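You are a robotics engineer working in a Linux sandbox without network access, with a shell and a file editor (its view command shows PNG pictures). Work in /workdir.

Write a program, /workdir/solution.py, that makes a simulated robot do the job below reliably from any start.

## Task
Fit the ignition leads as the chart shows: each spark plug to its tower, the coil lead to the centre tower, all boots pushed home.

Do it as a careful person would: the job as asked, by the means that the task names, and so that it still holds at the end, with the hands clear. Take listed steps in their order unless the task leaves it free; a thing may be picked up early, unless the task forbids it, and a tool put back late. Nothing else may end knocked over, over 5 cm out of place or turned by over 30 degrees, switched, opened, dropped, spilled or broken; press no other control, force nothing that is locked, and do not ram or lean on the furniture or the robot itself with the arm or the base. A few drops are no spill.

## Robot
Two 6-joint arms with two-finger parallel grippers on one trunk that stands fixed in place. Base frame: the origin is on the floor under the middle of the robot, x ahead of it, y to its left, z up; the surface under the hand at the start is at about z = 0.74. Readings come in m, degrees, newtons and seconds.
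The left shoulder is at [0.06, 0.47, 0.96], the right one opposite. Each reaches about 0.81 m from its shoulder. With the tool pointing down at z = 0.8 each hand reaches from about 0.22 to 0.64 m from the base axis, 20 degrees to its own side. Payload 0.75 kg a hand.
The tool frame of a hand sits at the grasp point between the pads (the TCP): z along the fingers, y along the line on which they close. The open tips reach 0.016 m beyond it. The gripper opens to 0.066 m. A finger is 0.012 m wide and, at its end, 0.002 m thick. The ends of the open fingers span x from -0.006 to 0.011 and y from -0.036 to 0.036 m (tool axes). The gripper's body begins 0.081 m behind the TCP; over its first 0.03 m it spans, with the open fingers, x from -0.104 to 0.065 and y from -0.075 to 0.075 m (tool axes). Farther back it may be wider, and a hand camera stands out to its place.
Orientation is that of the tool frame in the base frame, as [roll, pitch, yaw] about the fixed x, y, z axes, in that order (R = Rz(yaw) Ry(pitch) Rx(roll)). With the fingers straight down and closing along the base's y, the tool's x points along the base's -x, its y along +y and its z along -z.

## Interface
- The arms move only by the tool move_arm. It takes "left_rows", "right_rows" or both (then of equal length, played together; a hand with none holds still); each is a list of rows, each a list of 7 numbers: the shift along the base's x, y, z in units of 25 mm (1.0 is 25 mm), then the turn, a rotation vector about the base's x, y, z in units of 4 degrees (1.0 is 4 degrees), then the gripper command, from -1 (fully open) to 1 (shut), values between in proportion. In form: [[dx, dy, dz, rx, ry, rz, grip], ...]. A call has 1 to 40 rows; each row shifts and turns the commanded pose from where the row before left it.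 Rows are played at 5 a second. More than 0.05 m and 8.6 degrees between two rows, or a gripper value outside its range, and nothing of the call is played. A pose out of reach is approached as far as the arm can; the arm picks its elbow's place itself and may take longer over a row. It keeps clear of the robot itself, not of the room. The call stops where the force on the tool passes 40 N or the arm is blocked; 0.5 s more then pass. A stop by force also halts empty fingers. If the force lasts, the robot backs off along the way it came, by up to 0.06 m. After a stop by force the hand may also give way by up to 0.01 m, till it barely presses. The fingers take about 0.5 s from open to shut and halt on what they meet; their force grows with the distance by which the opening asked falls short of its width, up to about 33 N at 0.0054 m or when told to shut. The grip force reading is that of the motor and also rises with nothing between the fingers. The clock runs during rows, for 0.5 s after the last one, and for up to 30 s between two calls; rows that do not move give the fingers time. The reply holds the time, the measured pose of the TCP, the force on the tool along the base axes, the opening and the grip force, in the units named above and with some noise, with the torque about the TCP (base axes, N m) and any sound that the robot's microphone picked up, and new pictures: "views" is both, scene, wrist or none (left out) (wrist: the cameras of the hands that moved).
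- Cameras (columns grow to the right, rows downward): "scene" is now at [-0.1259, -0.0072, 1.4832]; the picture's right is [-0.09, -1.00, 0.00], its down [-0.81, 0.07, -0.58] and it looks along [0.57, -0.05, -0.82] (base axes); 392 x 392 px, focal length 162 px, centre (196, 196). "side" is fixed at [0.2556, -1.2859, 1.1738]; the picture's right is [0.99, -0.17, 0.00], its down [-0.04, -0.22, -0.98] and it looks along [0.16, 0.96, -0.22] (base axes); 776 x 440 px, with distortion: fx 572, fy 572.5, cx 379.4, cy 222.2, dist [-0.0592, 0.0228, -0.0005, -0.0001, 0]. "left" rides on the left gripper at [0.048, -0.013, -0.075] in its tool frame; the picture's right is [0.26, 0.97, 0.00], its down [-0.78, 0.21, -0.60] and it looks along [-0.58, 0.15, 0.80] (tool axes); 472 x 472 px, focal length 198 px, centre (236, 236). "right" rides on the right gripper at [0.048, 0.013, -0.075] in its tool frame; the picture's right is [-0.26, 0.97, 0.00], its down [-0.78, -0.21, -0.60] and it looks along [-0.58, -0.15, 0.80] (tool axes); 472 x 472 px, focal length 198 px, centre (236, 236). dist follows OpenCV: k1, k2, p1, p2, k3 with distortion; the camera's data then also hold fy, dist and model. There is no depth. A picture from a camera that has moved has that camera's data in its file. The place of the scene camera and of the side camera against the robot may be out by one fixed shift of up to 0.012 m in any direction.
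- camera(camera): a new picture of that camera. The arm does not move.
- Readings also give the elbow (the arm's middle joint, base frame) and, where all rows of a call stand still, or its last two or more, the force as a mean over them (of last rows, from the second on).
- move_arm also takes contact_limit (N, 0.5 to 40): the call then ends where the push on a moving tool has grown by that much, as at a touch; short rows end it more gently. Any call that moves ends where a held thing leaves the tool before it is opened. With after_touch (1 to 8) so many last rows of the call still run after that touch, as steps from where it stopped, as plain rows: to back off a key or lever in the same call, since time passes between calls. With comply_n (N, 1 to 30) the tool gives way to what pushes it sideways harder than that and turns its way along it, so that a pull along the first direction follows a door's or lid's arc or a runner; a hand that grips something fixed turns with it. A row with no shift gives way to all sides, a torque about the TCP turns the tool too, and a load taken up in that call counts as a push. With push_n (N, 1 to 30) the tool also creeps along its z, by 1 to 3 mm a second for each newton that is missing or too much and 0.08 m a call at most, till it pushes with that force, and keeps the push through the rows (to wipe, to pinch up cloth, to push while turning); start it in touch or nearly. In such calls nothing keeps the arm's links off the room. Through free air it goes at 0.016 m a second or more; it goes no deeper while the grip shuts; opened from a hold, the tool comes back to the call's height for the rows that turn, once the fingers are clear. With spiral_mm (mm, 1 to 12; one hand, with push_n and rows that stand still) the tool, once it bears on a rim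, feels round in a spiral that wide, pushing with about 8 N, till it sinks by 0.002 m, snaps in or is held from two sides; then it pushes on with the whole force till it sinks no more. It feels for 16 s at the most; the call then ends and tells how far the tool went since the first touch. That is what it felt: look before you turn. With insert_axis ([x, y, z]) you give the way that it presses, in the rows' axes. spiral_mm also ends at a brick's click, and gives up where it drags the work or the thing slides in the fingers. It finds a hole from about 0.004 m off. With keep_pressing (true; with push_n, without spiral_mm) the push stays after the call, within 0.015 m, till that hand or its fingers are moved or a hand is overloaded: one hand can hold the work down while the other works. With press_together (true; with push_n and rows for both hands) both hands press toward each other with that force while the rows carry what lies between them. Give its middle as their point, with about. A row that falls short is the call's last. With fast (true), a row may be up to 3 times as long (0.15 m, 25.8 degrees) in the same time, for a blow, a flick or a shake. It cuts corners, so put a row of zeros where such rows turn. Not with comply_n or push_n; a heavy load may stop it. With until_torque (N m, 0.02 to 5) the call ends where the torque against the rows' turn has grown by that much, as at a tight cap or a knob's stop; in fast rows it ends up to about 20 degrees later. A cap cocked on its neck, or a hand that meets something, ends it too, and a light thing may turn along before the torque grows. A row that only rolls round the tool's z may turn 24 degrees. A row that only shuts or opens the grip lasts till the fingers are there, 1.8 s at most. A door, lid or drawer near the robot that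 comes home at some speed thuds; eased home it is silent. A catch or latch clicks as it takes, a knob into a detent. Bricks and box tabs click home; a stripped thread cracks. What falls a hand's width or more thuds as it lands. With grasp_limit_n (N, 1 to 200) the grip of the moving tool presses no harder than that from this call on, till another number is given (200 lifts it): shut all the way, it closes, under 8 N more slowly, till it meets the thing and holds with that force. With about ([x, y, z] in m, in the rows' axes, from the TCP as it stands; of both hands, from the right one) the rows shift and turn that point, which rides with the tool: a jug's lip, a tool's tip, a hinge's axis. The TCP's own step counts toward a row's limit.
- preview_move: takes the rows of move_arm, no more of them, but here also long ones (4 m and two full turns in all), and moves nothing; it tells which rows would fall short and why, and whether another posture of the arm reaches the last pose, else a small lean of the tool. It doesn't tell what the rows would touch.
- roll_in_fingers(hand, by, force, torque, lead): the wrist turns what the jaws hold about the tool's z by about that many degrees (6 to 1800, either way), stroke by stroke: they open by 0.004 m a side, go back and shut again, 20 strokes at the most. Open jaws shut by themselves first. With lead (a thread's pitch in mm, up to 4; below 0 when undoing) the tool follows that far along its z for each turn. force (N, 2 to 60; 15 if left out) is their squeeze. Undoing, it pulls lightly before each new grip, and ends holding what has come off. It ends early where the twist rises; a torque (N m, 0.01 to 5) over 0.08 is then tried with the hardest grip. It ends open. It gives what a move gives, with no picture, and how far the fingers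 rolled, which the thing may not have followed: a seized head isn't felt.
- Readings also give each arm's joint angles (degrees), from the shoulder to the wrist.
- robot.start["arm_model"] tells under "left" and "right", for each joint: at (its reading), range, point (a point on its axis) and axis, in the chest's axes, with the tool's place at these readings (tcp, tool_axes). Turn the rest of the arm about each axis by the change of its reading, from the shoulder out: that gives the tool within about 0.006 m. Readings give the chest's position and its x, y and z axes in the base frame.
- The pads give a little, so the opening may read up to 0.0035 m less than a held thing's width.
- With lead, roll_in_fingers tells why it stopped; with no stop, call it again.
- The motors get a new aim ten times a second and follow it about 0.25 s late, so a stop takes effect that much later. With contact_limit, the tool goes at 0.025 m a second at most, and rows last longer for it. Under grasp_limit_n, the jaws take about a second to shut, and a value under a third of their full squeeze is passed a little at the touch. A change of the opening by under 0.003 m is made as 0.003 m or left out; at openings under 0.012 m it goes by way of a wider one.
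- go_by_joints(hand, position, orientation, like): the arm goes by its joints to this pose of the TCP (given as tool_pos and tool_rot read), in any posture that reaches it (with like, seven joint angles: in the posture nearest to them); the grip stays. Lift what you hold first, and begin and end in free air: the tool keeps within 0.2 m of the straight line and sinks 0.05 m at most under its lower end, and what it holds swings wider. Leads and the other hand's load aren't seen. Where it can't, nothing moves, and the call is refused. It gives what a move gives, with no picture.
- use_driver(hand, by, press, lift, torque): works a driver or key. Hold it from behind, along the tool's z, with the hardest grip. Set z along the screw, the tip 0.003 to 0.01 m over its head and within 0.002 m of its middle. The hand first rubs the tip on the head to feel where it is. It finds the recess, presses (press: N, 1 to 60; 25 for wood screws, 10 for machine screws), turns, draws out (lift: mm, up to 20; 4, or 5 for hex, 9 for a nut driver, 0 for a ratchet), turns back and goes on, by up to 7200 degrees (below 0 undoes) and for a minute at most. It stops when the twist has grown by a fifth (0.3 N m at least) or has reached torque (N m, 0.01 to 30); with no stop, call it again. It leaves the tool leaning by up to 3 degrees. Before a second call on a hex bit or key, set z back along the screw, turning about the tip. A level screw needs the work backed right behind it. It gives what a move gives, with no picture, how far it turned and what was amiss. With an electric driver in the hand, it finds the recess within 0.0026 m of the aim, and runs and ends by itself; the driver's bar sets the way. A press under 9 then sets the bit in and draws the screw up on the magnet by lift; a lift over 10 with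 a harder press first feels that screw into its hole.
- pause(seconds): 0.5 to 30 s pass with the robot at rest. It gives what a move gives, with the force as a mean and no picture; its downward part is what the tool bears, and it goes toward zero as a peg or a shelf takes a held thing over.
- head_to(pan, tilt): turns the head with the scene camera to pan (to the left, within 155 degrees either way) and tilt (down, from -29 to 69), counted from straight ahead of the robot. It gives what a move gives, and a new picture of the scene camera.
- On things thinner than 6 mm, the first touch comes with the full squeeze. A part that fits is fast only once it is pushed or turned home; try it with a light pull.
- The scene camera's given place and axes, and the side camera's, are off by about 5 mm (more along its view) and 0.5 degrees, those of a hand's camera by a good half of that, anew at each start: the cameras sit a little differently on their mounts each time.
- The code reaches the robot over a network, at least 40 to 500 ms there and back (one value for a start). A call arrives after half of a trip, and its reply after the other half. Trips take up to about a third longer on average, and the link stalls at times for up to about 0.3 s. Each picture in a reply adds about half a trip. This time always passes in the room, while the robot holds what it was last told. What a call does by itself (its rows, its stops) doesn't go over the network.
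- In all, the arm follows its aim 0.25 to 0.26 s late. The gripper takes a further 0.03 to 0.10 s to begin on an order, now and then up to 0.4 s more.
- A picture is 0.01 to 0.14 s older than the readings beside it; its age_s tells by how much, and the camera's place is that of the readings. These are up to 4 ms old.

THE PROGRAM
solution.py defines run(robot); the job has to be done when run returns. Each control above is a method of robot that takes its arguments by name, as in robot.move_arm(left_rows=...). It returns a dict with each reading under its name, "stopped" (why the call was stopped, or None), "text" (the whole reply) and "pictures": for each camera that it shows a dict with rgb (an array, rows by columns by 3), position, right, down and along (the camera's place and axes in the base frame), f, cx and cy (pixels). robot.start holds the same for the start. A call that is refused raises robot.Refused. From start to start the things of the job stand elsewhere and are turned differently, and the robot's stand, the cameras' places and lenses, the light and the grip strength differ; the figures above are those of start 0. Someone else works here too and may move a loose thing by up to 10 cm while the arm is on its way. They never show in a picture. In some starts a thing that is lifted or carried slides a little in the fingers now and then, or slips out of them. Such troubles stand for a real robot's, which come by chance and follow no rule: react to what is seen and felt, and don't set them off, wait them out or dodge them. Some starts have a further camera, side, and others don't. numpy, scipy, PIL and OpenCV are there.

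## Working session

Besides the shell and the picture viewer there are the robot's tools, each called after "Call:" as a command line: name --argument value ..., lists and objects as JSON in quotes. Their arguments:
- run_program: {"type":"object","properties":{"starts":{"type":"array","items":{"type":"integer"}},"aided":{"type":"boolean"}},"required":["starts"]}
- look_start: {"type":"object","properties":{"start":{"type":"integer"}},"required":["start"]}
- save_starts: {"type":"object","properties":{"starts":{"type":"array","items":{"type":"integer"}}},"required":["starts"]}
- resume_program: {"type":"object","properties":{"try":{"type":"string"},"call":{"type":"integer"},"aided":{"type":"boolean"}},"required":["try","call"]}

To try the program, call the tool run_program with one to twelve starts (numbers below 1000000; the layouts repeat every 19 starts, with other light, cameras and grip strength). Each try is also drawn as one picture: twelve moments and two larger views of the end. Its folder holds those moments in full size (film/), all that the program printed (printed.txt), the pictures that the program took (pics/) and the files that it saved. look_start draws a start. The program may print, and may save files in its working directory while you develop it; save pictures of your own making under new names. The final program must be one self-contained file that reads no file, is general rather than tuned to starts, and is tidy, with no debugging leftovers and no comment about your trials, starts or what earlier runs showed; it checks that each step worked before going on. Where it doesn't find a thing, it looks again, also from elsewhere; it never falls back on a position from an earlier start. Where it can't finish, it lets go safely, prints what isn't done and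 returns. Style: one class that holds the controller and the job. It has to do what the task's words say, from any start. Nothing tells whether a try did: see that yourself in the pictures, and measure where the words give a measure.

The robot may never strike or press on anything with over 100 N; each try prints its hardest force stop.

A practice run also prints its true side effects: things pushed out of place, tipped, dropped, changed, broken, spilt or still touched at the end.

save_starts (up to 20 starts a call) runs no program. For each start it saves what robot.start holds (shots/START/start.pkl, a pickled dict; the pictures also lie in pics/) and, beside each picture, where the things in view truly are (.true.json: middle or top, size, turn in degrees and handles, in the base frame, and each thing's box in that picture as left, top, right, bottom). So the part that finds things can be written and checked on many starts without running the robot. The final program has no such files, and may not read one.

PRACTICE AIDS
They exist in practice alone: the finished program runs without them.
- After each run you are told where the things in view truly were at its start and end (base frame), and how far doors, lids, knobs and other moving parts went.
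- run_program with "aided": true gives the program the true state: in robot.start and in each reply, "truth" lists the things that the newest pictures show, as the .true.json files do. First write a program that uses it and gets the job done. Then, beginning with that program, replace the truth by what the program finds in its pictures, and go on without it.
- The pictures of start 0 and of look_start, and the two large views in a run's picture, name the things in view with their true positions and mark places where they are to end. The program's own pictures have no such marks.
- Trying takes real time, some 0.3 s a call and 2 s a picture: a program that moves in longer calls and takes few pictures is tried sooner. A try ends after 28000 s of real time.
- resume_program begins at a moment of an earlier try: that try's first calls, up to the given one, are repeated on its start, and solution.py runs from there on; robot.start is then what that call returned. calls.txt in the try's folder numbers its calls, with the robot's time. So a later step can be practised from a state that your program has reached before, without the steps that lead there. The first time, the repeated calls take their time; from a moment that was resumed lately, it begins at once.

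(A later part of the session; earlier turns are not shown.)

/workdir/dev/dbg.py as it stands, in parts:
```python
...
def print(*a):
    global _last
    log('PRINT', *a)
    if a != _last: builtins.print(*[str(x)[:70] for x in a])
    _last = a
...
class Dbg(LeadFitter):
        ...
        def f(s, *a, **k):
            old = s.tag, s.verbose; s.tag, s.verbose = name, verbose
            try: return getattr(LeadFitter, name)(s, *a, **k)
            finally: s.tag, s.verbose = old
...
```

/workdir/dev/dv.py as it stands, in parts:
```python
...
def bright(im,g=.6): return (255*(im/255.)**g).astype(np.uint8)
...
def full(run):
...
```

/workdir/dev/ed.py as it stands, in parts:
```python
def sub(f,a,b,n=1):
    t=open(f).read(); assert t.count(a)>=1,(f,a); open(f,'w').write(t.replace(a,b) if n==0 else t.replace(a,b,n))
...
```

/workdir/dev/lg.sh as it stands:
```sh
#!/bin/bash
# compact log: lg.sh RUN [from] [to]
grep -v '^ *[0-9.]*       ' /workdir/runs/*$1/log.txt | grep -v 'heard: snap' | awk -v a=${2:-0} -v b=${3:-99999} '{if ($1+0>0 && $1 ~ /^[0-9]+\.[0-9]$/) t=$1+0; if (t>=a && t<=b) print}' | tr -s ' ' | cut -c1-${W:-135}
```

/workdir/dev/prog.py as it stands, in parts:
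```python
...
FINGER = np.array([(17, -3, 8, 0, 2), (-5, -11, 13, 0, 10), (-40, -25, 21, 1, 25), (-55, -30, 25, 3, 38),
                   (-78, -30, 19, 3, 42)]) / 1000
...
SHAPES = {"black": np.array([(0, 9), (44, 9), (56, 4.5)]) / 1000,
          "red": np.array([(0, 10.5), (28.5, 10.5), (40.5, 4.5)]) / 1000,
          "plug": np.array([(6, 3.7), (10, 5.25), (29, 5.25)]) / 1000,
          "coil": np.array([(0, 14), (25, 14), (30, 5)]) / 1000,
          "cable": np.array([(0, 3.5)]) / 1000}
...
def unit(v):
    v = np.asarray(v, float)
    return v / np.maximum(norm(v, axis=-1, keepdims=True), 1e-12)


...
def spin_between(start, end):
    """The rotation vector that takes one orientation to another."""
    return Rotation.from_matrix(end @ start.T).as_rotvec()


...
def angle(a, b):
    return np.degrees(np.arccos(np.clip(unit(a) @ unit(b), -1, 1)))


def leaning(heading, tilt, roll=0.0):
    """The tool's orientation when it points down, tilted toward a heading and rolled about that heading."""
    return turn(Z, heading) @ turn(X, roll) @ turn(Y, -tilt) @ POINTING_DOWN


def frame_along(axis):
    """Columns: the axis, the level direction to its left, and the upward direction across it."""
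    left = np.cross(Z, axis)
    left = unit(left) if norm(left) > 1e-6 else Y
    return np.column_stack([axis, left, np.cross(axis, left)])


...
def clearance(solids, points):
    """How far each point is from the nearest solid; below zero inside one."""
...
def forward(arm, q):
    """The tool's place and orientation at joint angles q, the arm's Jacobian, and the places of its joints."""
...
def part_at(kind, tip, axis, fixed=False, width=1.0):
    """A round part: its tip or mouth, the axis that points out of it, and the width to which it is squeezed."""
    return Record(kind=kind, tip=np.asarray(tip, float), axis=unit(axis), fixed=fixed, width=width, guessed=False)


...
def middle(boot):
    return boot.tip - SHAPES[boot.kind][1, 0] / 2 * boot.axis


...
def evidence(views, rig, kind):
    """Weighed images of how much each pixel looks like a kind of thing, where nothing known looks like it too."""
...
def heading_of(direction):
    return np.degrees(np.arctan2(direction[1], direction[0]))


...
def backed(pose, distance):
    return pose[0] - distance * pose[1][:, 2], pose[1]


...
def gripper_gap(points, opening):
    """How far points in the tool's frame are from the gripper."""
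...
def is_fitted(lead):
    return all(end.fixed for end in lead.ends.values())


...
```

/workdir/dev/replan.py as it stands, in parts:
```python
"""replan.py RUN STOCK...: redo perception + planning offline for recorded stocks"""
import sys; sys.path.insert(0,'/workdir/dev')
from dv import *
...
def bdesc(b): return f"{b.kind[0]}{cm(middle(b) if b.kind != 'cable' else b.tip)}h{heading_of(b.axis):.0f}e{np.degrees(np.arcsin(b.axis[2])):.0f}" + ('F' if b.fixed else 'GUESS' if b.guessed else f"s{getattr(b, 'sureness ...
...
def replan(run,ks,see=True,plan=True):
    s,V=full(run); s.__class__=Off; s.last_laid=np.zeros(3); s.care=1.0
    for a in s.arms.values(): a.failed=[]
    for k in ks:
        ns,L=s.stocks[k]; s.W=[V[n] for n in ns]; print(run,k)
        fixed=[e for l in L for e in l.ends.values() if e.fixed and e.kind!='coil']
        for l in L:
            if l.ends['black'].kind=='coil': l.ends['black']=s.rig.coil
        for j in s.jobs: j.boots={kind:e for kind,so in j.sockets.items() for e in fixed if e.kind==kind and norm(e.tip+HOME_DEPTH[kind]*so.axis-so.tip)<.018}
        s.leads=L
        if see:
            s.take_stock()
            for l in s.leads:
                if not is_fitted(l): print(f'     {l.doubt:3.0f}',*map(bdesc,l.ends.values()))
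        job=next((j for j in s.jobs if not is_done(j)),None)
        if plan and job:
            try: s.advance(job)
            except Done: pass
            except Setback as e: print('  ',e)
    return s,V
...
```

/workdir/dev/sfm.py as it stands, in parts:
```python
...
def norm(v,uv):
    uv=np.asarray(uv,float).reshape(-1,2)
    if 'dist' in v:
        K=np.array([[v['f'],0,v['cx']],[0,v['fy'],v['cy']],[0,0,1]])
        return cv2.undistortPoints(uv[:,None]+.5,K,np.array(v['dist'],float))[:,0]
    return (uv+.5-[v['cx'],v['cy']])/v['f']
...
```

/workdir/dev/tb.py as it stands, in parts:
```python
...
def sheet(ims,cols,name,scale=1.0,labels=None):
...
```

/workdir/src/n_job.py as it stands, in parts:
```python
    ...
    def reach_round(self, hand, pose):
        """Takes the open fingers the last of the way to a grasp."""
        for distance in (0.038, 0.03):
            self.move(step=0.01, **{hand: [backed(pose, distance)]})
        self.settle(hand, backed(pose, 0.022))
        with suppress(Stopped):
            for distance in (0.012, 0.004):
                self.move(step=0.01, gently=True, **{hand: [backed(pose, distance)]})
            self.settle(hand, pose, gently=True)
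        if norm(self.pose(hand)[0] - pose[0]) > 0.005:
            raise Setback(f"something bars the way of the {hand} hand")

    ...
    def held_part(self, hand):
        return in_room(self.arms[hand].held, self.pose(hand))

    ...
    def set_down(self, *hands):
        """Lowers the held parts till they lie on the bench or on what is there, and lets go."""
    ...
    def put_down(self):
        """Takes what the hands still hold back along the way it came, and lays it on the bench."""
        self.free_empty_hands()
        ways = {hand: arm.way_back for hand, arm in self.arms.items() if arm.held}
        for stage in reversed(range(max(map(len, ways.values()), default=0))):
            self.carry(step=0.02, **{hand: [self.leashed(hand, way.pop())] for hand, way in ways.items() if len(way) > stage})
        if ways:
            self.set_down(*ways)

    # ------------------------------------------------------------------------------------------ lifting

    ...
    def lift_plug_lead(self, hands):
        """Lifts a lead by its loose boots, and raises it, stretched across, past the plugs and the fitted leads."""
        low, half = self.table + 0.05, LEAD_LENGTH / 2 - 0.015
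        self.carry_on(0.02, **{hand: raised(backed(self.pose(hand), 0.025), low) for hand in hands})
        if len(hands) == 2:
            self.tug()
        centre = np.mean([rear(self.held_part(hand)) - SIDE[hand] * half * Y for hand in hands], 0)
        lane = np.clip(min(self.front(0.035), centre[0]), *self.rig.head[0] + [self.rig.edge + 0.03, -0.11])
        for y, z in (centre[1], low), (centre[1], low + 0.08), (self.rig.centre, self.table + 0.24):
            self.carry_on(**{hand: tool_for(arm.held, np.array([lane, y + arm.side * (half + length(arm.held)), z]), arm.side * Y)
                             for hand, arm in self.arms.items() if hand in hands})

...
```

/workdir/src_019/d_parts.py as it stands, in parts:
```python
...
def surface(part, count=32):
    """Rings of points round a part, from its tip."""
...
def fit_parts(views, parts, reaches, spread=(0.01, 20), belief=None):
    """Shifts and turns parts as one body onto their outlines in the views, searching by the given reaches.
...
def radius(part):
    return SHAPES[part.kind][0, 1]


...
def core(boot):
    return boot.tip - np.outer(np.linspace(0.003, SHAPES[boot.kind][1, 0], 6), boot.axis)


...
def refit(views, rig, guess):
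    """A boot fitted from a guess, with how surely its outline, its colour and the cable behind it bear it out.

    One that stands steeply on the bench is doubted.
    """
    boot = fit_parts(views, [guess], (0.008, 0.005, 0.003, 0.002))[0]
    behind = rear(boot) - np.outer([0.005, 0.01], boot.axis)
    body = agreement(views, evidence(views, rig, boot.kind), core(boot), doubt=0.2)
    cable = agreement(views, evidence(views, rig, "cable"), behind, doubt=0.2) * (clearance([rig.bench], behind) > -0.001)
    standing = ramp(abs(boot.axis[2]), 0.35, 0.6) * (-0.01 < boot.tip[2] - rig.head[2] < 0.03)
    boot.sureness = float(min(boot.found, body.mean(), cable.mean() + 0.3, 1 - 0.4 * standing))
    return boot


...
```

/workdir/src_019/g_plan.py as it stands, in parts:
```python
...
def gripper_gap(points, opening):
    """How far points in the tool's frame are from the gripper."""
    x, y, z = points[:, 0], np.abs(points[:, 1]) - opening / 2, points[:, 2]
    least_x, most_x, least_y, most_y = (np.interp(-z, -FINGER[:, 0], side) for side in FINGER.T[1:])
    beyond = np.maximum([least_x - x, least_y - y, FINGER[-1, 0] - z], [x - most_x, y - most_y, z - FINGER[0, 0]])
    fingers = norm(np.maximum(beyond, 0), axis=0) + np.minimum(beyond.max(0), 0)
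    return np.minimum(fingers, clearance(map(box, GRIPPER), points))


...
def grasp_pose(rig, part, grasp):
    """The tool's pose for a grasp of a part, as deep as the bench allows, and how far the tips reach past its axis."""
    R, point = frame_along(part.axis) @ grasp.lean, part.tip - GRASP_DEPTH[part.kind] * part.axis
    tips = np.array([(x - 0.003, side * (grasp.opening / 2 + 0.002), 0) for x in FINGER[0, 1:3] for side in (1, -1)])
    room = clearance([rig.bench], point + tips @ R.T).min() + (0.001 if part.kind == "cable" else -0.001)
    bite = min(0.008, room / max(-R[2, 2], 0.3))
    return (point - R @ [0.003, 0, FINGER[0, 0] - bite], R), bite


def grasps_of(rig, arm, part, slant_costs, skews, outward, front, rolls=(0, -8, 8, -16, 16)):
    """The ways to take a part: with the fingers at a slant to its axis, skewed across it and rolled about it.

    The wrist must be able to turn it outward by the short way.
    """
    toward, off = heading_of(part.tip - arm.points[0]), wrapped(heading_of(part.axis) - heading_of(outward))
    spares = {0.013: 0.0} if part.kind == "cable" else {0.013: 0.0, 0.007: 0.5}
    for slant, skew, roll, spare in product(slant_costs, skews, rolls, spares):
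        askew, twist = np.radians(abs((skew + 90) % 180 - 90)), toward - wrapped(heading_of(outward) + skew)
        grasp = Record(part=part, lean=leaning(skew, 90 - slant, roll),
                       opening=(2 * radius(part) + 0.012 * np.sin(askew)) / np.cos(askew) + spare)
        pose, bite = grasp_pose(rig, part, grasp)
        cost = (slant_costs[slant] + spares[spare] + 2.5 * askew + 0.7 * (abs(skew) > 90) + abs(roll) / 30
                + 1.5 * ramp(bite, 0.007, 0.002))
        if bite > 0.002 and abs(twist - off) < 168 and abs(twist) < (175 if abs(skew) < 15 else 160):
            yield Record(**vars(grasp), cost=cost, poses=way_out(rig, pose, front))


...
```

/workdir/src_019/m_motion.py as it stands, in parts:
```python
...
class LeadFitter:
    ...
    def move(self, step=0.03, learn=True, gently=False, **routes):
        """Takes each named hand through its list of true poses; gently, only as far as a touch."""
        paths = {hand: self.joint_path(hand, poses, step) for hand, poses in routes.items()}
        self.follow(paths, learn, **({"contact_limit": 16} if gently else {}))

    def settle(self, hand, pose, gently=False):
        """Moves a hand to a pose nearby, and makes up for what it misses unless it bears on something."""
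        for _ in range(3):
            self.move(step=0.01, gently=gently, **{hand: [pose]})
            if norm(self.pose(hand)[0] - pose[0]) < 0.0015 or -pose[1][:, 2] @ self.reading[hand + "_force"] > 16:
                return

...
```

```bash
cd /workdir; cat > dev/t.py <<'E'
import sys; sys.path.insert(0,'/workdir/dev')
from replan import *
class Off2(Off):
    def pick(s,grasps): s.G=grasps; raise Done
import replan as rp
rp.Off=Off2
for run,t in (('020_start56',178.7),('020_start56',451.3),('020_start43',346.0)):
    s,V=full(run); k=max(i for i,(ns,L) in enumerate(s.stocks) if V[ns[0]].t<t)
    s,V=replan(run,[k],False); arm=s.arms['right']; g=s.G['right']
    m=min((m for m in s.data['moves'] if m[1]=='right'),key=lambda m:abs(m[0]-t)); p,R,J,joints=forward(arm,m[3]+arm.errors[:6])
    print(np.degrees(spin_between(g.poses[0][1],R)).round(1),((p-g.poses[0][0])@g.poses[0][1]*1000).round(1))
    for d in (0,.01,.0225,.03,.045):
        q,Q=backed(g.poses[0],d); print(d,(gripper_gap((s.rig.skin-q)@Q,g.opening).min()*1000).round(1),end='; ')
    print()
E
python3 dev/t.py | grep -v plan
```

```text
020_start56 1
   spot [383 -222 750] 1.1+1.0 2s
   DRAG? 2.1 2.1 r[490 -213 747]h-61e-12s0.96 5s
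[ -9.4  -4.2 -12.2] [  7.7   7.3 -23.7]
0 13.8; 0.01 16.9; 0.0225 24.3; 0.03 27.3; 0.045 28.6; 
020_start56 4
[ -9.1  -2.2 -14.6] [  6.8   3.4 -27.9]
0 3.4; 0.01 9.1; 0.0225 10.1; 0.03 10.1; 0.045 11.3; 
020_start43 2
[-4.9 -3.1 -8.2] [  4.1   5.4 -18.1]
0 8.1; 0.01 8.5; 0.0225 16.4; 0.03 18.6; 0.045 18.7; 
```

```bash
cd /workdir; cat > /tmp/e.py <<'E'
import sys; sys.path.insert(0,'/workdir/dev')
from ed import *
G='/workdir/src/g_plan.py'; N='/workdir/src/n_job.py'; D='/workdir/src/d_parts.py'; M='/workdir/src/m_motion.py'
sub(G,'''    R, point = frame_along(part.axis) @ grasp.lean, part.tip''','''    R, point = grasp.orientation, part.tip''')
sub(G,'''grasp = Record(part=part, lean=leaning(skew, 90 - slant, roll),''','''grasp = Record(part=part, orientation=frame_along(part.axis) @ leaning(skew, 90 - slant, roll),''')
sub(G,'''    """How far points in the tool's frame are from the gripper."""
    x, y, z = points[:, 0], np.abs(points[:, 1]) - opening / 2, points[:, 2]
    least_x, most_x, least_y, most_y = (np.interp(-z, -FINGER[:, 0], side) for side in FINGER.T[1:])
    beyond = np.maximum([least_x - x, least_y - y, FINGER[-1, 0] - z], [x - most_x, y - most_y, z - FINGER[0, 0]])
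''','''    """How far points in the tool's frame are from the gripper, or from the space in which its fingers shut."""
    x, y, z = points.T
    least_x, most_x, _, outer_y = (np.interp(-z, -FINGER[:, 0], side) for side in FINGER.T[1:])
    beyond = np.array([np.maximum(least_x - x, x - most_x), np.abs(y) - opening / 2 - outer_y,
                       np.maximum(FINGER[-1, 0] - z, z - FINGER[0, 0])])
''')
sub(D,'''    boot = fit_parts(views, [guess], (0.008, 0.005, 0.003, 0.002))[0]
''','''    def sunk(boot):
        return np.minimum(clearance([rig.bench], core(boot)) - radius(boot) + 0.001, 0) / 0.0003

    boot = fit_parts(views, [guess], (0.008, 0.005, 0.003, 0.002), belief=sunk)[0]
''')
sub(D,'''    One that stands steeply on the bench is doubted.
    """
''','''    It cannot be sunk in the bench, and one that stands steeply on it is doubted.
    """

''')
sub(N,'''        for y, z in (centre[1], low), (centre[1], low + 0.08), (self.rig.centre, self.table + 0.24):
''','''        across = self.rig.centre - 0.02
        for y, z in (centre[1], low), (across, low), (across, low + 0.08), (self.rig.centre, self.table + 0.24):
''')
sub(N,'''        if ways:
            self.set_down(*ways)
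''','''        if ways:
            self.last_laid = self.held_part(min(ways)).tip
            self.set_down(*ways)
''')
sub(N,'''        for distance in (0.038, 0.03):
            self.move(step=0.01, **{hand: [backed(pose, distance)]})
        self.settle(hand, backed(pose, 0.022))
        with suppress(Stopped):
            for distance in (0.012, 0.004):
''','''        for distance in (0.038, 0.03):
            self.move(step=0.01, **{hand: [backed(pose, distance)]})
        with suppress(Stopped):
            self.settle(hand, backed(pose, 0.022), gently=True)
            for distance in (0.012, 0.004):
''')
E
python3 /tmp/e.py; dev/build.sh x4.py; python3 dev/replan.py 020_start56:1,4 020_start43:2 | cut -c1-130
```

```text
020_start56 1
       1 b[401 375 748]h95e0s0.95 r[443 -168 749]h-85e-1s0.95
       1 b[320 329 749]h90e1s0.94 r[319 -217 749]h-90e-0s0.94
       1 b[356 243 748]h90e-1s0.92 r[359 -303 749]h-89e-1s0.96
       1 b[374 317 748]h92e0s0.85 r[488 -214 749]h-71e-1s0.96
       2 c[527 -366 780]h-0e0F r[314 -386 749]h-176e-0s0.96
   plan b[374 317 748]h92e0s0.85 0.3
   plan r[488 -214 749]h-71e-1s0.96 7.9
   spot [383 -222 750] 1.0+1.2 2s
   DRAG? 2.1 2.1 r[488 -214 749]h-71e-1s0.96 4s
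  PICK r[488 -214 749]h-71e-1s0.96 cost 2.1 slant 64 head -31 op 50
020_start56 4
       0 b[401 375 748]h95e0s0.95 r[440 -169 749]h-86e0s0.96
       0 b[355 243 748]h90e-0s0.94 r[359 -303 749]h-89e-0s0.96
       0 b[320 329 749]h90e-0s0.94 r[319 -217 749]h-90e-0s0.95
       2 c[527 -366 780]h-0e0F r[314 -386 749]h-176e-0s0.96
   plan b[401 375 748]h95e0s0.95 0.3
   plan r[440 -169 749]h-86e0s0.96 2.3
  PICK b[401 375 748]h95e0s0.95 cost 0.3 slant 60 head 95 op 31
  PICK r[440 -169 749]h-86e0s0.96 cost 2.3 slant 75 head -86 op 34
020_start43 2
       1 b[379 330 751]h92e2s0.95 r[468 -205 753]h-75e5s0.96
       1 b[327 361 750]h89e0s0.94 r[311 -182 752]h-93e1s0.95
       1 b[358 262 752]h88e-6s0.91 r[346 -282 752]h-90e-1s0.94
       2 c[532 -363 782]h0e-0F r[318 -363 752]h-175e0s0.97
   plan b[379 330 751]h92e2s0.95 0.3
   plan r[468 -205 753]h-75e5s0.96 2.9
  PICK b[379 330 751]h92e2s0.95 cost 0.3 slant 70 head 92 op 31
  PICK r[468 -205 753]h-75e5s0.96 cost 2.9 slant 53 head -63 op 37
```

```bash
cd /workdir; W=130 dev/lg.sh 020_start68 | grep -v "SIGHT\|PUSH\|held" | head -80
```

```text
 85.5 STOCK 0 cpu 11s views 30 - 41
 85.5 plan b[387 245 752]h72e-1s0.91 0.4
 85.5 plan r[313 -294 750]h-93e0s0.95 0.3
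 85.5 FIT the lead of plug 1
 85.5 PICK left b[387 245 752]h72e-1s0.91 cost 0.4 slant 55 head 72 roll -8 front 0.370
 85.5 PICK right r[313 -294 750]h-93e0s0.95 cost 0.3 slant 50 head -93 roll 0 front 0.316
 135.3 TUG 455 -> 488 [ 2. -7. -4.] [ 5. 8. -3.]
 176.9 PRESS left from -7 to 31.0 on True snapped True 23:6 25:9 28:12 !
 216.3 PRESS right from -6 to 16.0 on True snapped True 12:6 12:9 16:12 !
 246.1 STOCK 1 cpu 11s views 63 - 74
 246.1 plan b[365 430 745]h101e-0s0.95 1.4
 246.1 plan r[466 -107 750]h-79e-0s0.95 None
 246.1 spot [359 -109 750] 1.1+2.0 5s
 246.1 DRAG? 7.0 8.3 c[452 -33 746]h-79e3s0.00 3s
 246.1 PICK right c[452 -33 746]h-79e3s0.00 cost 7.0 slant 85 head 102 roll -16 front 0.294
 324.9 STOCK 2 cpu 10s views 77 - 88
 324.9 plan b[367 431 745]h99e0s0.93 1.4
 324.9 plan r[360 -112 749]h-92e-1s0.96 2.1
 324.9 FIT the lead of plug 2
 324.9 PICK left b[367 431 745]h99e0s0.93 cost 1.4 slant 60 head 99 roll 0 front 0.295
 324.9 PICK right r[360 -112 749]h-92e-1s0.96 cost 2.1 slant 60 head -92 roll 0 front 0.295
 374.9 TUG 458 -> 490 [ 5. -5. -2.] [ 6. 12. -3.]
 379.2 [reply] stopped in row 3 (right hand): the arm was blocked; the commanded pose is now the measured one ['stopped in row 3 (
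PRINT Setback: stopped in row 3 (right hand): the arm was blocked; the commanded pose is now the measured one
 419.6 STOCK 3 cpu 10s views 93 - 104
 419.6 plan b[371 427 745]h76e0s0.91 1.5
 419.6 plan r[368 -111 749]h-80e-1s0.95 1.8
 419.6 FIT the lead of plug 2
 419.6 PICK left b[371 427 745]h76e0s0.91 cost 1.5 slant 70 head 76 roll 0 front 0.291
 419.6 PICK right r[368 -111 749]h-80e-1s0.95 cost 1.8 slant 55 head -80 roll 0 front 0.291
 465.1 TUG 457 -> 489 [ 1. -5. 2.] [ 5. 13. -3.]
 469.4 [reply] stopped in row 3 (right hand): the arm was blocked; the commanded pose is now the measured one ['stopped in row 3 (
PRINT Setback: stopped in row 3 (right hand): the arm was blocked; the commanded pose is now the measured one
 510.2 STOCK 4 cpu 12s views 109 - 120
 510.2 plan b[320 434 746]h89e1s0.94 1.4
 510.2 plan r[370 -101 750]h-67e-1s0.95 1.6
 510.2 FIT the lead of plug 2
 510.2 PICK left b[320 434 746]h89e1s0.94 cost 1.4 slant 60 head 89 roll 0 front 0.292
 510.2 PICK right r[370 -101 750]h-67e-1s0.95 cost 1.6 slant 55 head -67 roll 0 front 0.292
 563.5 TUG 456 -> 520 [-0. -2. -4.] [ 4. 8. -4.]
PRINT Setback: the two boots are not of one lead
 600.1 STOCK 5 cpu 11s views 125 - 136
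 600.1 plan b[279 330 747]h114e-2s0.93 0.7
 600.1 plan r[452 -185 751]h-79e9s0.89 3.1
 600.1 FIT the lead of plug 2
 600.1 PICK left b[279 330 747]h114e-2s0.93 cost 0.7 slant 60 head 114 roll 0 front 0.292
 600.1 PICK right r[452 -185 751]h-79e9s0.89 cost 3.1 slant 57 head -66 roll 6 front 0.294
 649.4 TUG 465 -> 486 [ 4. -6. -3.] [ 4. 8. -3.]
 696.8 PRESS left from -6 to 30.3 on True snapped True 21:6 23:9 23:12 23:15 26:18 !
 739.3 PRESS right from -6 to 18.2 on True snapped True 13:6 14:9 17:12 !
 769.0 STOCK 6 cpu 12s views 160 - 171
 769.0 plan b[338 245 754]h95e-20s0.91 0.2
 769.0 plan r[375 -124 756]h62e-76s0.60 None
 769.0 spot [310 -292 750] 0.6+0.3 11s
 769.0 DRAG? 2.0 3.4 r[375 -124 756]h62e-76s0.60 3s
 769.0 PICK right r[375 -124 756]h62e-76s0.60 cost 2.0 slant 35 head 62 roll 0 front 0.253
PRINT Setback: a red boot is no longer where it was seen
 831.9 STOCK 7 cpu 11s views 174 - 185
 831.9 plan b[325 228 756]h105e-28s0.81 0.1
 831.9 plan r[384 -211 756]h-49e-67s0.60 2.0
 831.9 FIT the lead of plug 3
 831.9 PICK left b[325 228 756]h105e-28s0.81 cost 0.1 slant 60 head 105 roll 0 front 0.268
 831.9 PICK right r[384 -211 756]h-49e-67s0.60 cost 2.0 slant 59 head -60 roll 17 front 0.268
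PRINT Setback: the left hand has no good hold
 920.0 STOCK 8 cpu 11s views 190 - 201
 920.0 plan b[324 224 749]h96e-6s0.92 1.5
 920.0 plan r[413 -276 756]h-58e-30s0.75 1.0
 920.0 FIT the lead of plug 3
 920.0 PICK left b[324 224 749]h96e-6s0.92 cost 1.5 slant 55 head 96 roll 0 front 0.256
 920.0 PICK right r[413 -276 756]h-58e-30s0.75 cost 1.0 slant 65 head -66 roll 14 front 0.256
 968.0 TUG 448 -> 493 [ 4. -10. -4.] [0. 4. 1.]
1015.2 PRESS left from -5 to 29.4 on True snapped True 17:6 20:9 22:12 22:15 25:18 !
1063.2 PRESS right from -6 to 15.8 on True snapped True 10:6 11:9 12:12 12:15 14:18 !
1094.0 STOCK 9 cpu 8s views 228 - 239
1094.0 plan r[359 -373 750]h-179e0s0.97 0.7
1094.0 FIT the coil lead
1094.0 PICK right r[359 -373 750]h-179e0s0.97 cost 0.7 slant 60 head -179 roll 0 front 0.395
1175.3 PRESS right from -6 to 16.2 on True snapped True 12:6 13:9 14:12 16:15 !
1205.0 STOCK 10 cpu 8s views 255 - 266
1205.0 plan b[463 276 749]h3e-6s0.65 2.7
```

```bash
cd /workdir; nproc; free -g | head -2; cat > dev/regress.py <<'E'
"""regress.py RUN...: redo perception of all recorded stocks, print where it differs from the record"""
import sys; sys.path.insert(0,'/workdir/dev')
from replan import *
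import io, contextlib
for run in sys.argv[1:]:
    s,V=full(run); n=len(s.stocks); same=0
    for k in range(n):
        with contextlib.redirect_stdout(io.StringIO()): s,V=replan(run,[k],True,False)
        old=[l for l in s.stocks[k][1] if not is_fitted(l)]; new=[l for l in s.leads if not is_fitted(l)]
        def like(a,b): return all(norm(middle(a.ends[x])-middle(b.ends[x]))<.004 and angle(a.ends[x].axis,b.ends[x].axis)<8 for x in a.ends)
        o=[l for l in old if not any(like(l,m) for m in new)]; w=[l for l in new if not any(like(l,m) for m in old)]
        same+=len(old)-len(o)
        for t,L in (('old',o),('new',w)):
            for l in L: print(run,k,t,f'{l.doubt:3.0f}',*map(bdesc,l.ends.values()),flush=True)
    print(run,'same',same,flush=True)
E
export OMP_NUM_THREADS=1 OPENBLAS_NUM_THREADS=1; ls -d runs/020* runs/019_start{49,52,53,54,41,40,48} | xargs -n1 basename | timeout 570 xargs -P $(nproc) -I{} sh -c 'python3 dev/regress.py {} > /tmp/reg_{}.txt 2>&1'; cat /tmp/reg_*.txt | cut -c1-120
```

```text
2
               total        used        free      shared  buff/cache   available
Mem:               3           0           3           0           0           3
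019_start40 same 24
019_start41 2 old   0 b[381 313 749]h94e3s0.95 r[505 -214 751]h-73e6s0.85
019_start41 2 new   0 b[381 313 749]h94e3s0.95 r[508 -213 749]h-59e-2s0.85
019_start41 3 old   0 b[372 316 748]h92e0s0.87 r[446 -216 748]h-59e-12s0.96
019_start41 3 new   1 b[372 316 748]h92e0s0.87 r[445 -217 750]h-68e0s0.96
019_start41 same 21
019_start48 same 25
019_start49 0 old   0 b[275 328 747]h121e-3s0.95 r[453 -186 750]h-80e7s0.96
019_start49 0 new   0 b[275 328 748]h122e-2s0.95 r[453 -185 749]h-74e0s0.96
019_start49 3 old   0 b[365 429 745]h101e0s0.94 r[465 -107 750]h-86e5s0.95
019_start49 3 new   0 b[364 429 747]h101e1s0.94 r[466 -107 749]h-78e-0s0.95
019_start49 6 old   0 b[365 429 745]h101e0s0.94 r[470 -106 746]h-64e-8s0.90
019_start49 6 new   1 b[365 428 747]h101e1s0.94 r[465 -106 751]h-85e10s0.88
019_start49 12 old   0 b[365 429 745]h101e1s0.94 r[470 -106 746]h-64e-9s0.90
019_start49 12 new   0 b[365 429 747]h101e1s0.95 r[467 -107 749]h-73e-1s0.91
019_start49 15 old   0 b[365 429 745]h101e1s0.94 r[466 -106 750]h-85e13s0.87
019_start49 15 new   0 b[365 428 747]h101e1s0.94 r[467 -107 749]h-77e-0s0.86
019_start49 same 22
019_start52 0 old   0 b[409 355 748]h93e-1s0.93 r[455 -185 747]h-70e-10s0.96
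019_start52 0 old   0 b[357 265 768]h97e7s0.74 r[410 -272 749]h-79e-7s0.97
019_start52 0 new   1 b[409 355 748]h93e-1s0.93 r[452 -186 750]h-87e3s0.96
019_start52 0 new   1 b[357 265 768]h97e7s0.74 r[410 -272 749]h-87e-0s0.96
019_start52 same 13
019_start53 same 25
```

```bash
cd /workdir; export OMP_NUM_THREADS=1; (python3 dev/replan.py 020_start68:1,5,6,7,8 > /tmp/a.txt &  python3 dev/replan.py 020_start66:0,1,2,3,4:n 019_start53:0,1,2:n > /tmp/b.txt; wait); cut -c1-120 /tmp/a.txt; grep "PICK\|start\|nothing" /tmp/b.txt | cut -c1-100; for r in 020_start66 019_start53; do W=100 dev/lg.sh $r | grep "PICK\|STOCK" | head -13; done
```

```text
020_start68 1
       0 b[365 429 747]h100e1s0.94 r[466 -107 749]h-79e-1s0.95
       0 b[320 433 747]h88e-0s0.94 r[302 -112 749]h-92e0s0.95
       0 b[276 328 748]h121e-2s0.93 r[453 -185 750]h-76e3s0.93
       2 c[529 -362 780]h0e-0F r[359 -373 750]h-179e1s0.97
   plan b[365 429 747]h100e1s0.94 0.8
   plan r[466 -107 749]h-79e-1s0.95 None
   spot [359 -110 750] 1.1+2.0 5s
   DRAG? 7.1 8.5 c[450 -33 747]h-79e10s0.00 3s
  PICK c[450 -33 747]h-79e10s0.00 cost 7.1 slant 85 head 104 op 20
020_start68 5
       1 b[320 420 747]h87e-0s0.94 r[305 -124 749]h-92e-0s0.95
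       1 b[279 330 747]h114e-1s0.93 r[452 -185 751]h-79e9s0.89
       1 b[376 425 747]h66e0s0.92 r[366 -88 749]h-64e0s0.91
       2 c[529 -362 780]h0e-0F r[359 -373 750]h-179e1s0.97
   plan b[376 425 747]h66e0s0.92 0.7
   plan r[366 -88 749]h-64e0s0.91 1.6
  PICK b[376 425 747]h66e0s0.92 cost 0.7 slant 60 head 66 op 31
  PICK r[366 -88 749]h-64e0s0.91 cost 1.6 slant 55 head -64 op 34
020_start68 6
       0 b[319 420 747]h87e0s0.96 r[305 -124 749]h-92e0s0.95
       7 b[338 245 754]h94e-20s0.92 r[382 -123 750]h172e-6s0.60
       2 c[529 -362 780]h0e-0F r[359 -373 750]h-179e1s0.97
   plan b[338 245 754]h94e-20s0.92 0.2
   plan r[382 -123 750]h172e-6s0.60 None
   spot [310 -293 750] 0.6+0.2 8s
   DRAG? 2.0 3.4 r[382 -123 750]h172e-6s0.60 4s
  PICK r[382 -123 750]h172e-6s0.60 cost 2.0 slant 105 head -8 op 34
020_start68 7
       1 b[320 420 747]h87e0s0.94 r[305 -124 749]h-92e-0s0.95
       3 b[325 227 756]h105e-27s0.83 r[383 -210 758]h-49e-66s0.60
       2 c[529 -362 780]h0e-0F r[359 -373 750]h-179e1s0.97
   plan b[325 227 756]h105e-27s0.83 0.2
   plan r[383 -210 758]h-49e-66s0.60 2.0
  PICK b[325 227 756]h105e-27s0.83 cost 0.2 slant 60 head 105 op 31
  PICK r[383 -210 758]h-49e-66s0.60 cost 2.0 slant 51 head -44 op 37
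020_start68 8
       0 b[320 421 747]h87e0s0.94 r[305 -124 749]h-92e-0s0.96
       2 b[324 223 750]h96e-6s0.92 r[413 -276 756]h-58e-30s0.75
       2 c[529 -362 780]h0e-0F r[359 -373 750]h-180e2s0.97
   plan b[324 223 750]h96e-6s0.92 2.6
   plan r[413 -276 756]h-58e-30s0.75 1.0
  PICK b[324 223 750]h96e-6s0.92 cost 2.6 slant 55 head 95 op 31
  PICK r[413 -276 756]h-58e-30s0.75 cost 1.0 slant 65 head -66 op 34
020_start66 0
  PICK r[473 -324 750]h-90e1s0.95 cost 0.7 slant 105 head 90 op 34
020_start66 1
  PICK b[466 201 750]h76e-0s0.92 cost 3.5 slant 64 head 64 op 28
  PICK r[310 -320 751]h-99e1s0.95 cost 0.3 slant 50 head -99 op 34
020_start66 2
  PICK c[387 -11 750]h63e2s0.00 cost 5.7 slant 95 head 63 op 20
020_start66 3
  PICK b[349 374 750]h93e1s0.94 cost 0.3 slant 60 head 93 op 31
  PICK r[368 -171 750]h-87e-2s0.93 cost 4.1 slant 65 head -86 op 34
020_start66 4
  PICK b[339 266 750]h91e1s0.92 cost 0.7 slant 70 head 91 op 31
  PICK r[354 -280 750]h-90e-5s0.95 cost 1.1 slant 51 head -78 op 37
019_start53 0
  PICK b[450 245 748]h93e-0s0.95 cost 1.8 slant 145 head -87 op 31
019_start53 1
  PICK r[493 -322 751]h-86e-1s0.94 cost 0.6 slant 95 head -86 op 34
019_start53 2
  PICK r[374 -171 758]h-124e24s0.71 cost 2.6 slant 95 head -127 op 28
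 77.9 STOCK 0 cpu 11s views 30 - 41
 77.9 PICK right r[473 -324 750]h-90e1s0.95 cost 0.7 slant 105 head 90 roll -0 front 0.473
 146.9 STOCK 1 cpu 11s views 44 - 55
 146.9 PICK left b[466 201 750]h76e-0s0.92 cost 3.0 slant 69 head 64 roll -16 front 0.441
 146.9 PICK right r[310 -320 751]h-99e1s0.95 cost 0.3 slant 50 head -99 roll 0 front 0.317
 230.8 STOCK 2 cpu 10s views 60 - 71
 230.8 PICK left b[472 213 750]h72e-2s0.55 cost 6.2 slant 59 head 61 roll -16 front 0.441
 230.8 PICK right r[315 -307 750]h-98e0s0.95 cost 1.1 slant 50 head -98 roll 0 front 0.322
 380.3 STOCK 3 cpu 11s views 90 - 101
 380.3 PICK left b[349 374 750]h93e1s0.94 cost 0.3 slant 60 head 93 roll 0 front 0.289
 380.3 PICK right r[368 -171 750]h-87e-2s0.93 cost 3.6 slant 53 head -98 roll -8 front 0.289
 535.1 STOCK 4 cpu 12s views 127 - 138
 535.1 PICK left b[339 266 750]h91e1s0.92 cost 0.7 slant 70 head 91 roll 0 front 0.260
 70.6 STOCK 0 cpu 12s views 24 - 35
 70.6 PICK left b[450 245 748]h93e-0s0.95 cost 1.8 slant 145 head -87 roll 0 front 0.448
 138.6 STOCK 1 cpu 11s views 38 - 49
 138.6 PICK right r[493 -322 751]h-86e-1s0.94 cost 0.6 slant 95 head -86 roll 8 front 0.485
 211.7 STOCK 2 cpu 10s views 52 - 63
 211.7 PICK left b[391 162 748]h86e0s0.94 cost 0.4 slant 60 head 86 roll 0 front 0.389
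 211.7 PICK right r[350 -379 754]h-89e-10s0.82 cost 0.3 slant 50 head -89 roll 0 front 0.349
 359.0 STOCK 3 cpu 11s views 84 - 95
 359.0 PICK left b[387 362 748]h98e-0s0.95 cost 0.5 slant 60 head 98 roll 0 front 0.292
 359.0 PICK right r[378 -174 750]h-106e-1s0.93 cost 3.2 slant 55 head -106 roll -8 front 0.292
 514.2 STOCK 4 cpu 10s views 117 - 128
 514.2 PICK left b[355 268 748]h91e-1s0.93 cost 1.6 slant 70 head 91 roll 0 front 0.259
 514.2 PICK right r[364 -276 750]h-82e-7s0.96 cost 1.0 slant 50 head -82 roll 0 front 0.259
```

```bash
cd /workdir; cat > /tmp/e.py <<'E'
import sys; sys.path.insert(0,'/workdir/dev')
from ed import *
D='/workdir/src/d_parts.py'
sub(D,'''        return np.minimum(clearance([rig.bench], core(boot)) - radius(boot) + 0.001, 0) / 0.0003
''','''        rings = boot.tip + surface(boot).reshape(len(SHAPES[boot.kind]), -1, 3)
        return np.minimum(clearance([rig.bench], rings).min(1) + 0.001, 0) / 0.0002
''')
E
python3 /tmp/e.py; dev/build.sh x4.py;  export OMP_NUM_THREADS=1; (python3 dev/replan.py 020_start68:6,7,8:s 019_start52:0:s > /tmp/a.txt &  python3 dev/replan.py 020_start56:1,4:s 019_start41:2,3:s > /tmp/b.txt; wait); cut -c1-120 /tmp/a.txt /tmp/b.txt; cat > dev/t.py <<'E'
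import sys; sys.path.insert(0,'/workdir/dev')
from dv import *
s,V=full('020_start68')
ims=[]
for k in (5,6,7,8):
    ns,L=s.stocks[k]
    ims+= [bright(V[n].rgb) for n in (ns[8],ns[9])]
sheet(ims,4,'a')
E
python3 dev/t.py
```

```text
020_start68 6
       1 b[320 420 747]h87e0s0.96 r[305 -124 749]h-92e-0s0.95
       6 b[338 245 754]h95e-19s0.91 r[382 -123 750]h172e-5s0.60
       2 c[529 -362 780]h0e-0F r[359 -373 750]h-179e1s0.97
020_start68 7
       1 b[320 421 747]h87e0s0.95 r[305 -124 749]h-92e-0s0.96
       5 b[325 227 756]h105e-27s0.85 r[384 -211 756]h-49e-67s0.60
       2 c[529 -362 780]h0e-0F r[359 -373 750]h-179e1s0.97
020_start68 8
       0 b[320 421 747]h87e0s0.93 r[305 -124 749]h-92e0s0.96
       2 b[324 223 750]h96e-6s0.92 r[413 -276 756]h-58e-30s0.75
       2 c[529 -362 780]h0e-0F r[359 -373 750]h-180e2s0.97
019_start52 0
       1 b[298 304 748]h91e-0s0.94 r[306 -238 749]h-89e1s0.92
       1 b[409 355 748]h93e-1s0.93 r[452 -186 750]h-87e3s0.96
       0 b[357 265 768]h97e7s0.74 r[411 -273 749]h-81e-2s0.96
       1 b[350 268 751]h91e-11s0.73 r[360 -274 749]h-89e-1s0.92
       2 c[537 -355 779]h1e-0F r[358 -371 749]h-174e0s0.97
020_start56 1
       1 b[401 375 748]h94e0s0.95 r[444 -168 751]h-80e6s0.95
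       0 b[320 329 749]h90e0s0.94 r[319 -217 749]h-90e-0s0.94
       0 b[356 243 748]h90e-1s0.92 r[359 -303 749]h-89e-1s0.96
       0 b[374 317 748]h92e0s0.86 r[486 -215 752]h-81e14s0.96
       1 c[527 -366 780]h-0e0F r[314 -386 749]h-176e-0s0.96
020_start56 4
       0 b[401 375 748]h95e0s0.95 r[440 -169 749]h-87e1s0.96
       1 b[320 329 749]h90e0s0.94 r[319 -217 749]h-90e-0s0.95
       0 b[355 243 748]h90e-0s0.94 r[359 -303 749]h-89e-1s0.96
       2 c[527 -366 780]h-0e0F r[314 -386 749]h-176e-0s0.96
019_start41 2
       1 b[381 313 749]h94e3s0.95 r[505 -214 751]h-73e6s0.85
       0 b[311 335 748]h90e1s0.93 r[309 -211 750]h-90e1s0.94
       1 b[359 254 749]h87e-0s0.92 r[328 -290 750]h-93e-0s0.95
       3 c[525 -370 779]h-1e0F r[323 -345 750]h-177e1s0.97
019_start41 3
       0 b[359 255 748]h87e-0s0.92 r[328 -291 750]h-91e-4s0.95
       0 b[311 335 747]h90e1s0.92 r[309 -212 750]h-90e0s0.94
       1 b[372 316 748]h92e0s0.87 r[445 -217 750]h-68e0s0.96
       2 c[525 -370 779]h-1e0F r[323 -346 750]h-177e1s0.97
```

View /workdir/v/a.png

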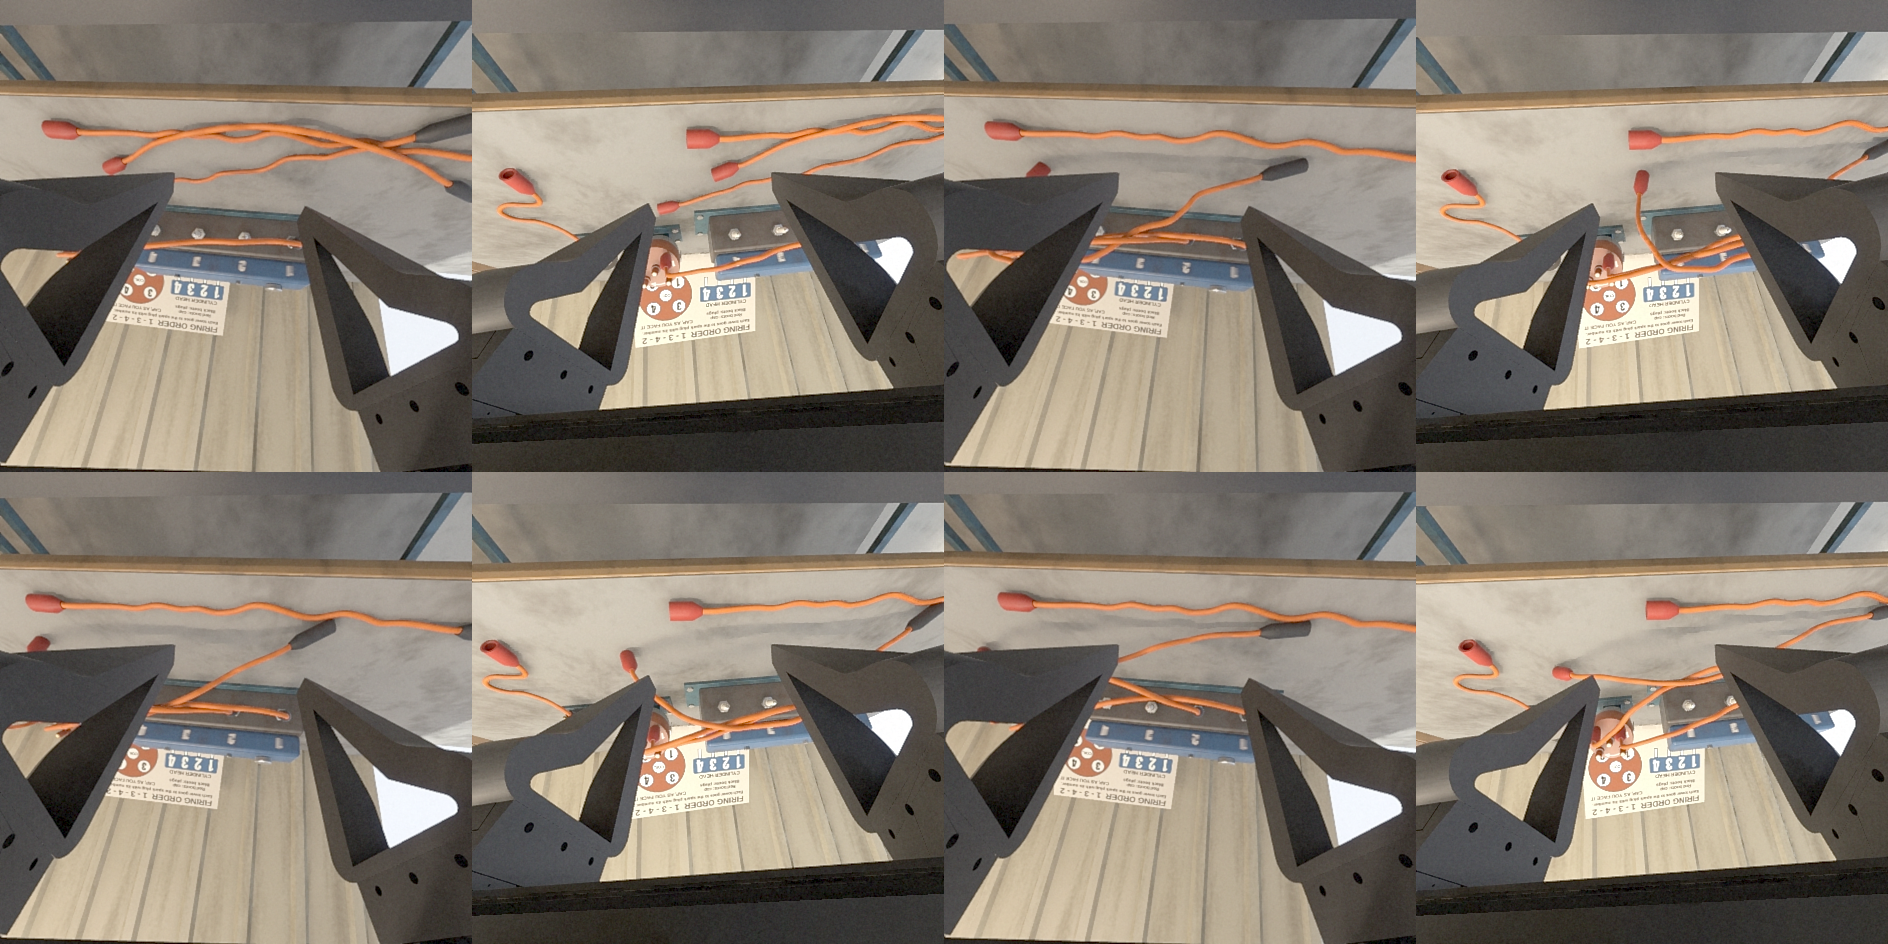

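```bash
cd /workdir; cat > dev/t.py <<'E'
import sys; sys.path.insert(0,'/workdir/dev')
from replan import *
rng=np.random.default_rng(0)
def masked(views,rig,kind): return [Record(**{**vars(v),'free':np.ascontiguousarray(im[...,1])}) for v,im in zip(views,evidence(views,rig,kind))]
for run,k,p in (('020_start56',1,(.488,-.214)),('020_start56',2,(.488,-.214)),('020_start56',4,(.44,-.169)),('019_start41',2,(.505,-.214)),('019_start41',3,(.445,-.217)),('019_start52',0,(.41,-.272)),('020_start43',2,(.469,-.205)),('019_start49',6,(.468,-.106))):
    s,V=full(run); ns,L=s.stocks[k]; W=[V[n] for n in ns]
    b=min((l.ends['red'] for l in L),key=lambda b:norm(middle(b)[:2]-p)); print(run,k,bdesc(b))
    def sunk(boot):
        rings = boot.tip + surface(boot).reshape(len(SHAPES[boot.kind]), -1, 3)
        return np.minimum(clearance([s.rig.bench], rings).min(1) + 0.001, 0) / 0.0002
    G=[]
    for i in range(5):
        ax=unit(b.axis*[1,1,0]+rng.normal(size=3)*.15); G.append(part_at('red',middle(b)+rng.normal(size=3)*.002+.014*ax,ax))
    for name,U,re in (('plain',W,(0.008, 0.005, 0.003, 0.002)),('mask',masked(W,s.rig,'red'),(0.008, 0.005, 0.003, 0.002)),('more',W,(0.008, 0.005, 0.003, 0.003,.002,.002,.002))):
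        F=[fit_parts(U,[g],re,belief=sunk)[0] for g in G]
        print('   ',name,*(f"h{heading_of(f.axis):.0f}e{np.degrees(np.arcsin(f.axis[2])):.0f}f{f.found:.2f}" for f in F),F[0].seen)
E
python3 dev/t.py
```

```text
020_start56 1 r[490 -213 747]h-61e-12s0.96
    plain h-74e-1f1.00 h-74e-1f1.00 h-74e-1f1.00 h-74e-1f1.00 h-74e-1f1.00 148
    mask h-75e-1f1.00 h-75e-1f1.00 h-75e-1f0.99 h-75e-1f0.99 h-75e-1f0.98 148
    more h-74e-1f1.00 h-74e-1f1.00 h-74e-1f1.00 h-74e-1f1.00 h-74e-1f1.00 148
020_start56 2 r[488 -214 749]h-75e-1s0.96
    plain h-75e-1f0.98 h-75e-0f0.98 h-75e-1f0.99 h-75e-1f0.99 h-75e-1f0.99 136
    mask h-75e-1f0.96 h-76e-0f0.96 h-76e-1f0.97 h-75e-1f0.97 h-76e-1f0.96 135
    more h-75e-0f0.98 h-75e-1f0.99 h-75e-1f0.99 h-75e-1f0.99 h-75e-1f0.99 136
020_start56 4 r[442 -169 747]h-70e-13s0.96
    plain h-86e0f0.96 h-86e0f0.96 h-86e0f0.96 h-86e0f0.96 h-86e0f0.96 137
    mask h-86e0f0.96 h-86e0f0.96 h-86e0f0.96 h-86e0f0.96 h-86e0f0.96 137
    more h-86e0f0.96 h-86e0f0.96 h-86e0f0.96 h-86e0f0.96 h-86e0f0.96 137
019_start41 2 r[505 -214 751]h-73e6s0.85
    plain h-73e5f0.85 h-72e4f0.85 h-74e7f0.85 h-74e6f0.85 h-75e7f0.84 145
    mask h-74e6f0.94 h-74e5f0.94 h-74e6f0.94 h-74e5f0.95 h-75e7f0.94 122
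    more h-74e6f0.85 h-74e6f0.85 h-74e7f0.85 h-74e6f0.84 h-74e7f0.84 146
019_start41 3 r[446 -216 748]h-59e-12s0.96
    plain h-68e1f0.98 h-68e0f0.97 h-68e1f0.98 h-68e1f0.97 h-68e1f0.97 135
    mask h-68e1f0.98 h-68e0f0.97 h-68e1f0.98 h-68e1f0.97 h-68e1f0.97 135
    more h-68e1f0.97 h-68e1f0.98 h-68e1f0.98 h-68e1f0.98 h-68e1f0.98 135
019_start52 0 r[410 -272 749]h-79e-7s0.97
    plain h-87e-0f0.96 h-87e-1f0.96 h-88e-0f0.95 h-87e-1f0.97 h-87e-1f0.96 174
    mask h-87e-0f0.96 h-87e-1f0.96 h-88e-0f0.95 h-87e-1f0.97 h-87e-1f0.96 174
    more h-88e-0f0.95 h-87e-0f0.96 h-88e0f0.95 h-87e-0f0.96 h-87e-0f0.96 175
020_start43 2 r[469 -205 752]h-69e-2s0.96
    plain h-77e6f1.00 h-77e6f1.00 h-77e6f1.00 h-77e6f1.00 h-77e6f1.00 128
    mask h-77e6f1.00 h-77e6f1.00 h-77e6f1.00 h-77e6f1.00 h-77e6f1.00 128
    more h-77e6f1.00 h-77e6f1.00 h-77e6f1.00 h-77e6f1.00 h-77e6f1.00 128
019_start49 6 r[470 -106 746]h-64e-8s0.90
    plain h-79e0f0.92 h-79e0f0.92 h-79e0f0.92 h-79e0f0.92 h-79e0f0.92 97
    mask h-79e0f0.92 h-79e0f0.92 h-79e0f0.92 h-79e0f0.92 h-79e0f0.92 97
    more h-79e-0f0.92 h-79e0f0.92 h-79e0f0.92 h-79e0f0.92 h-79e-0f0.92 98
```

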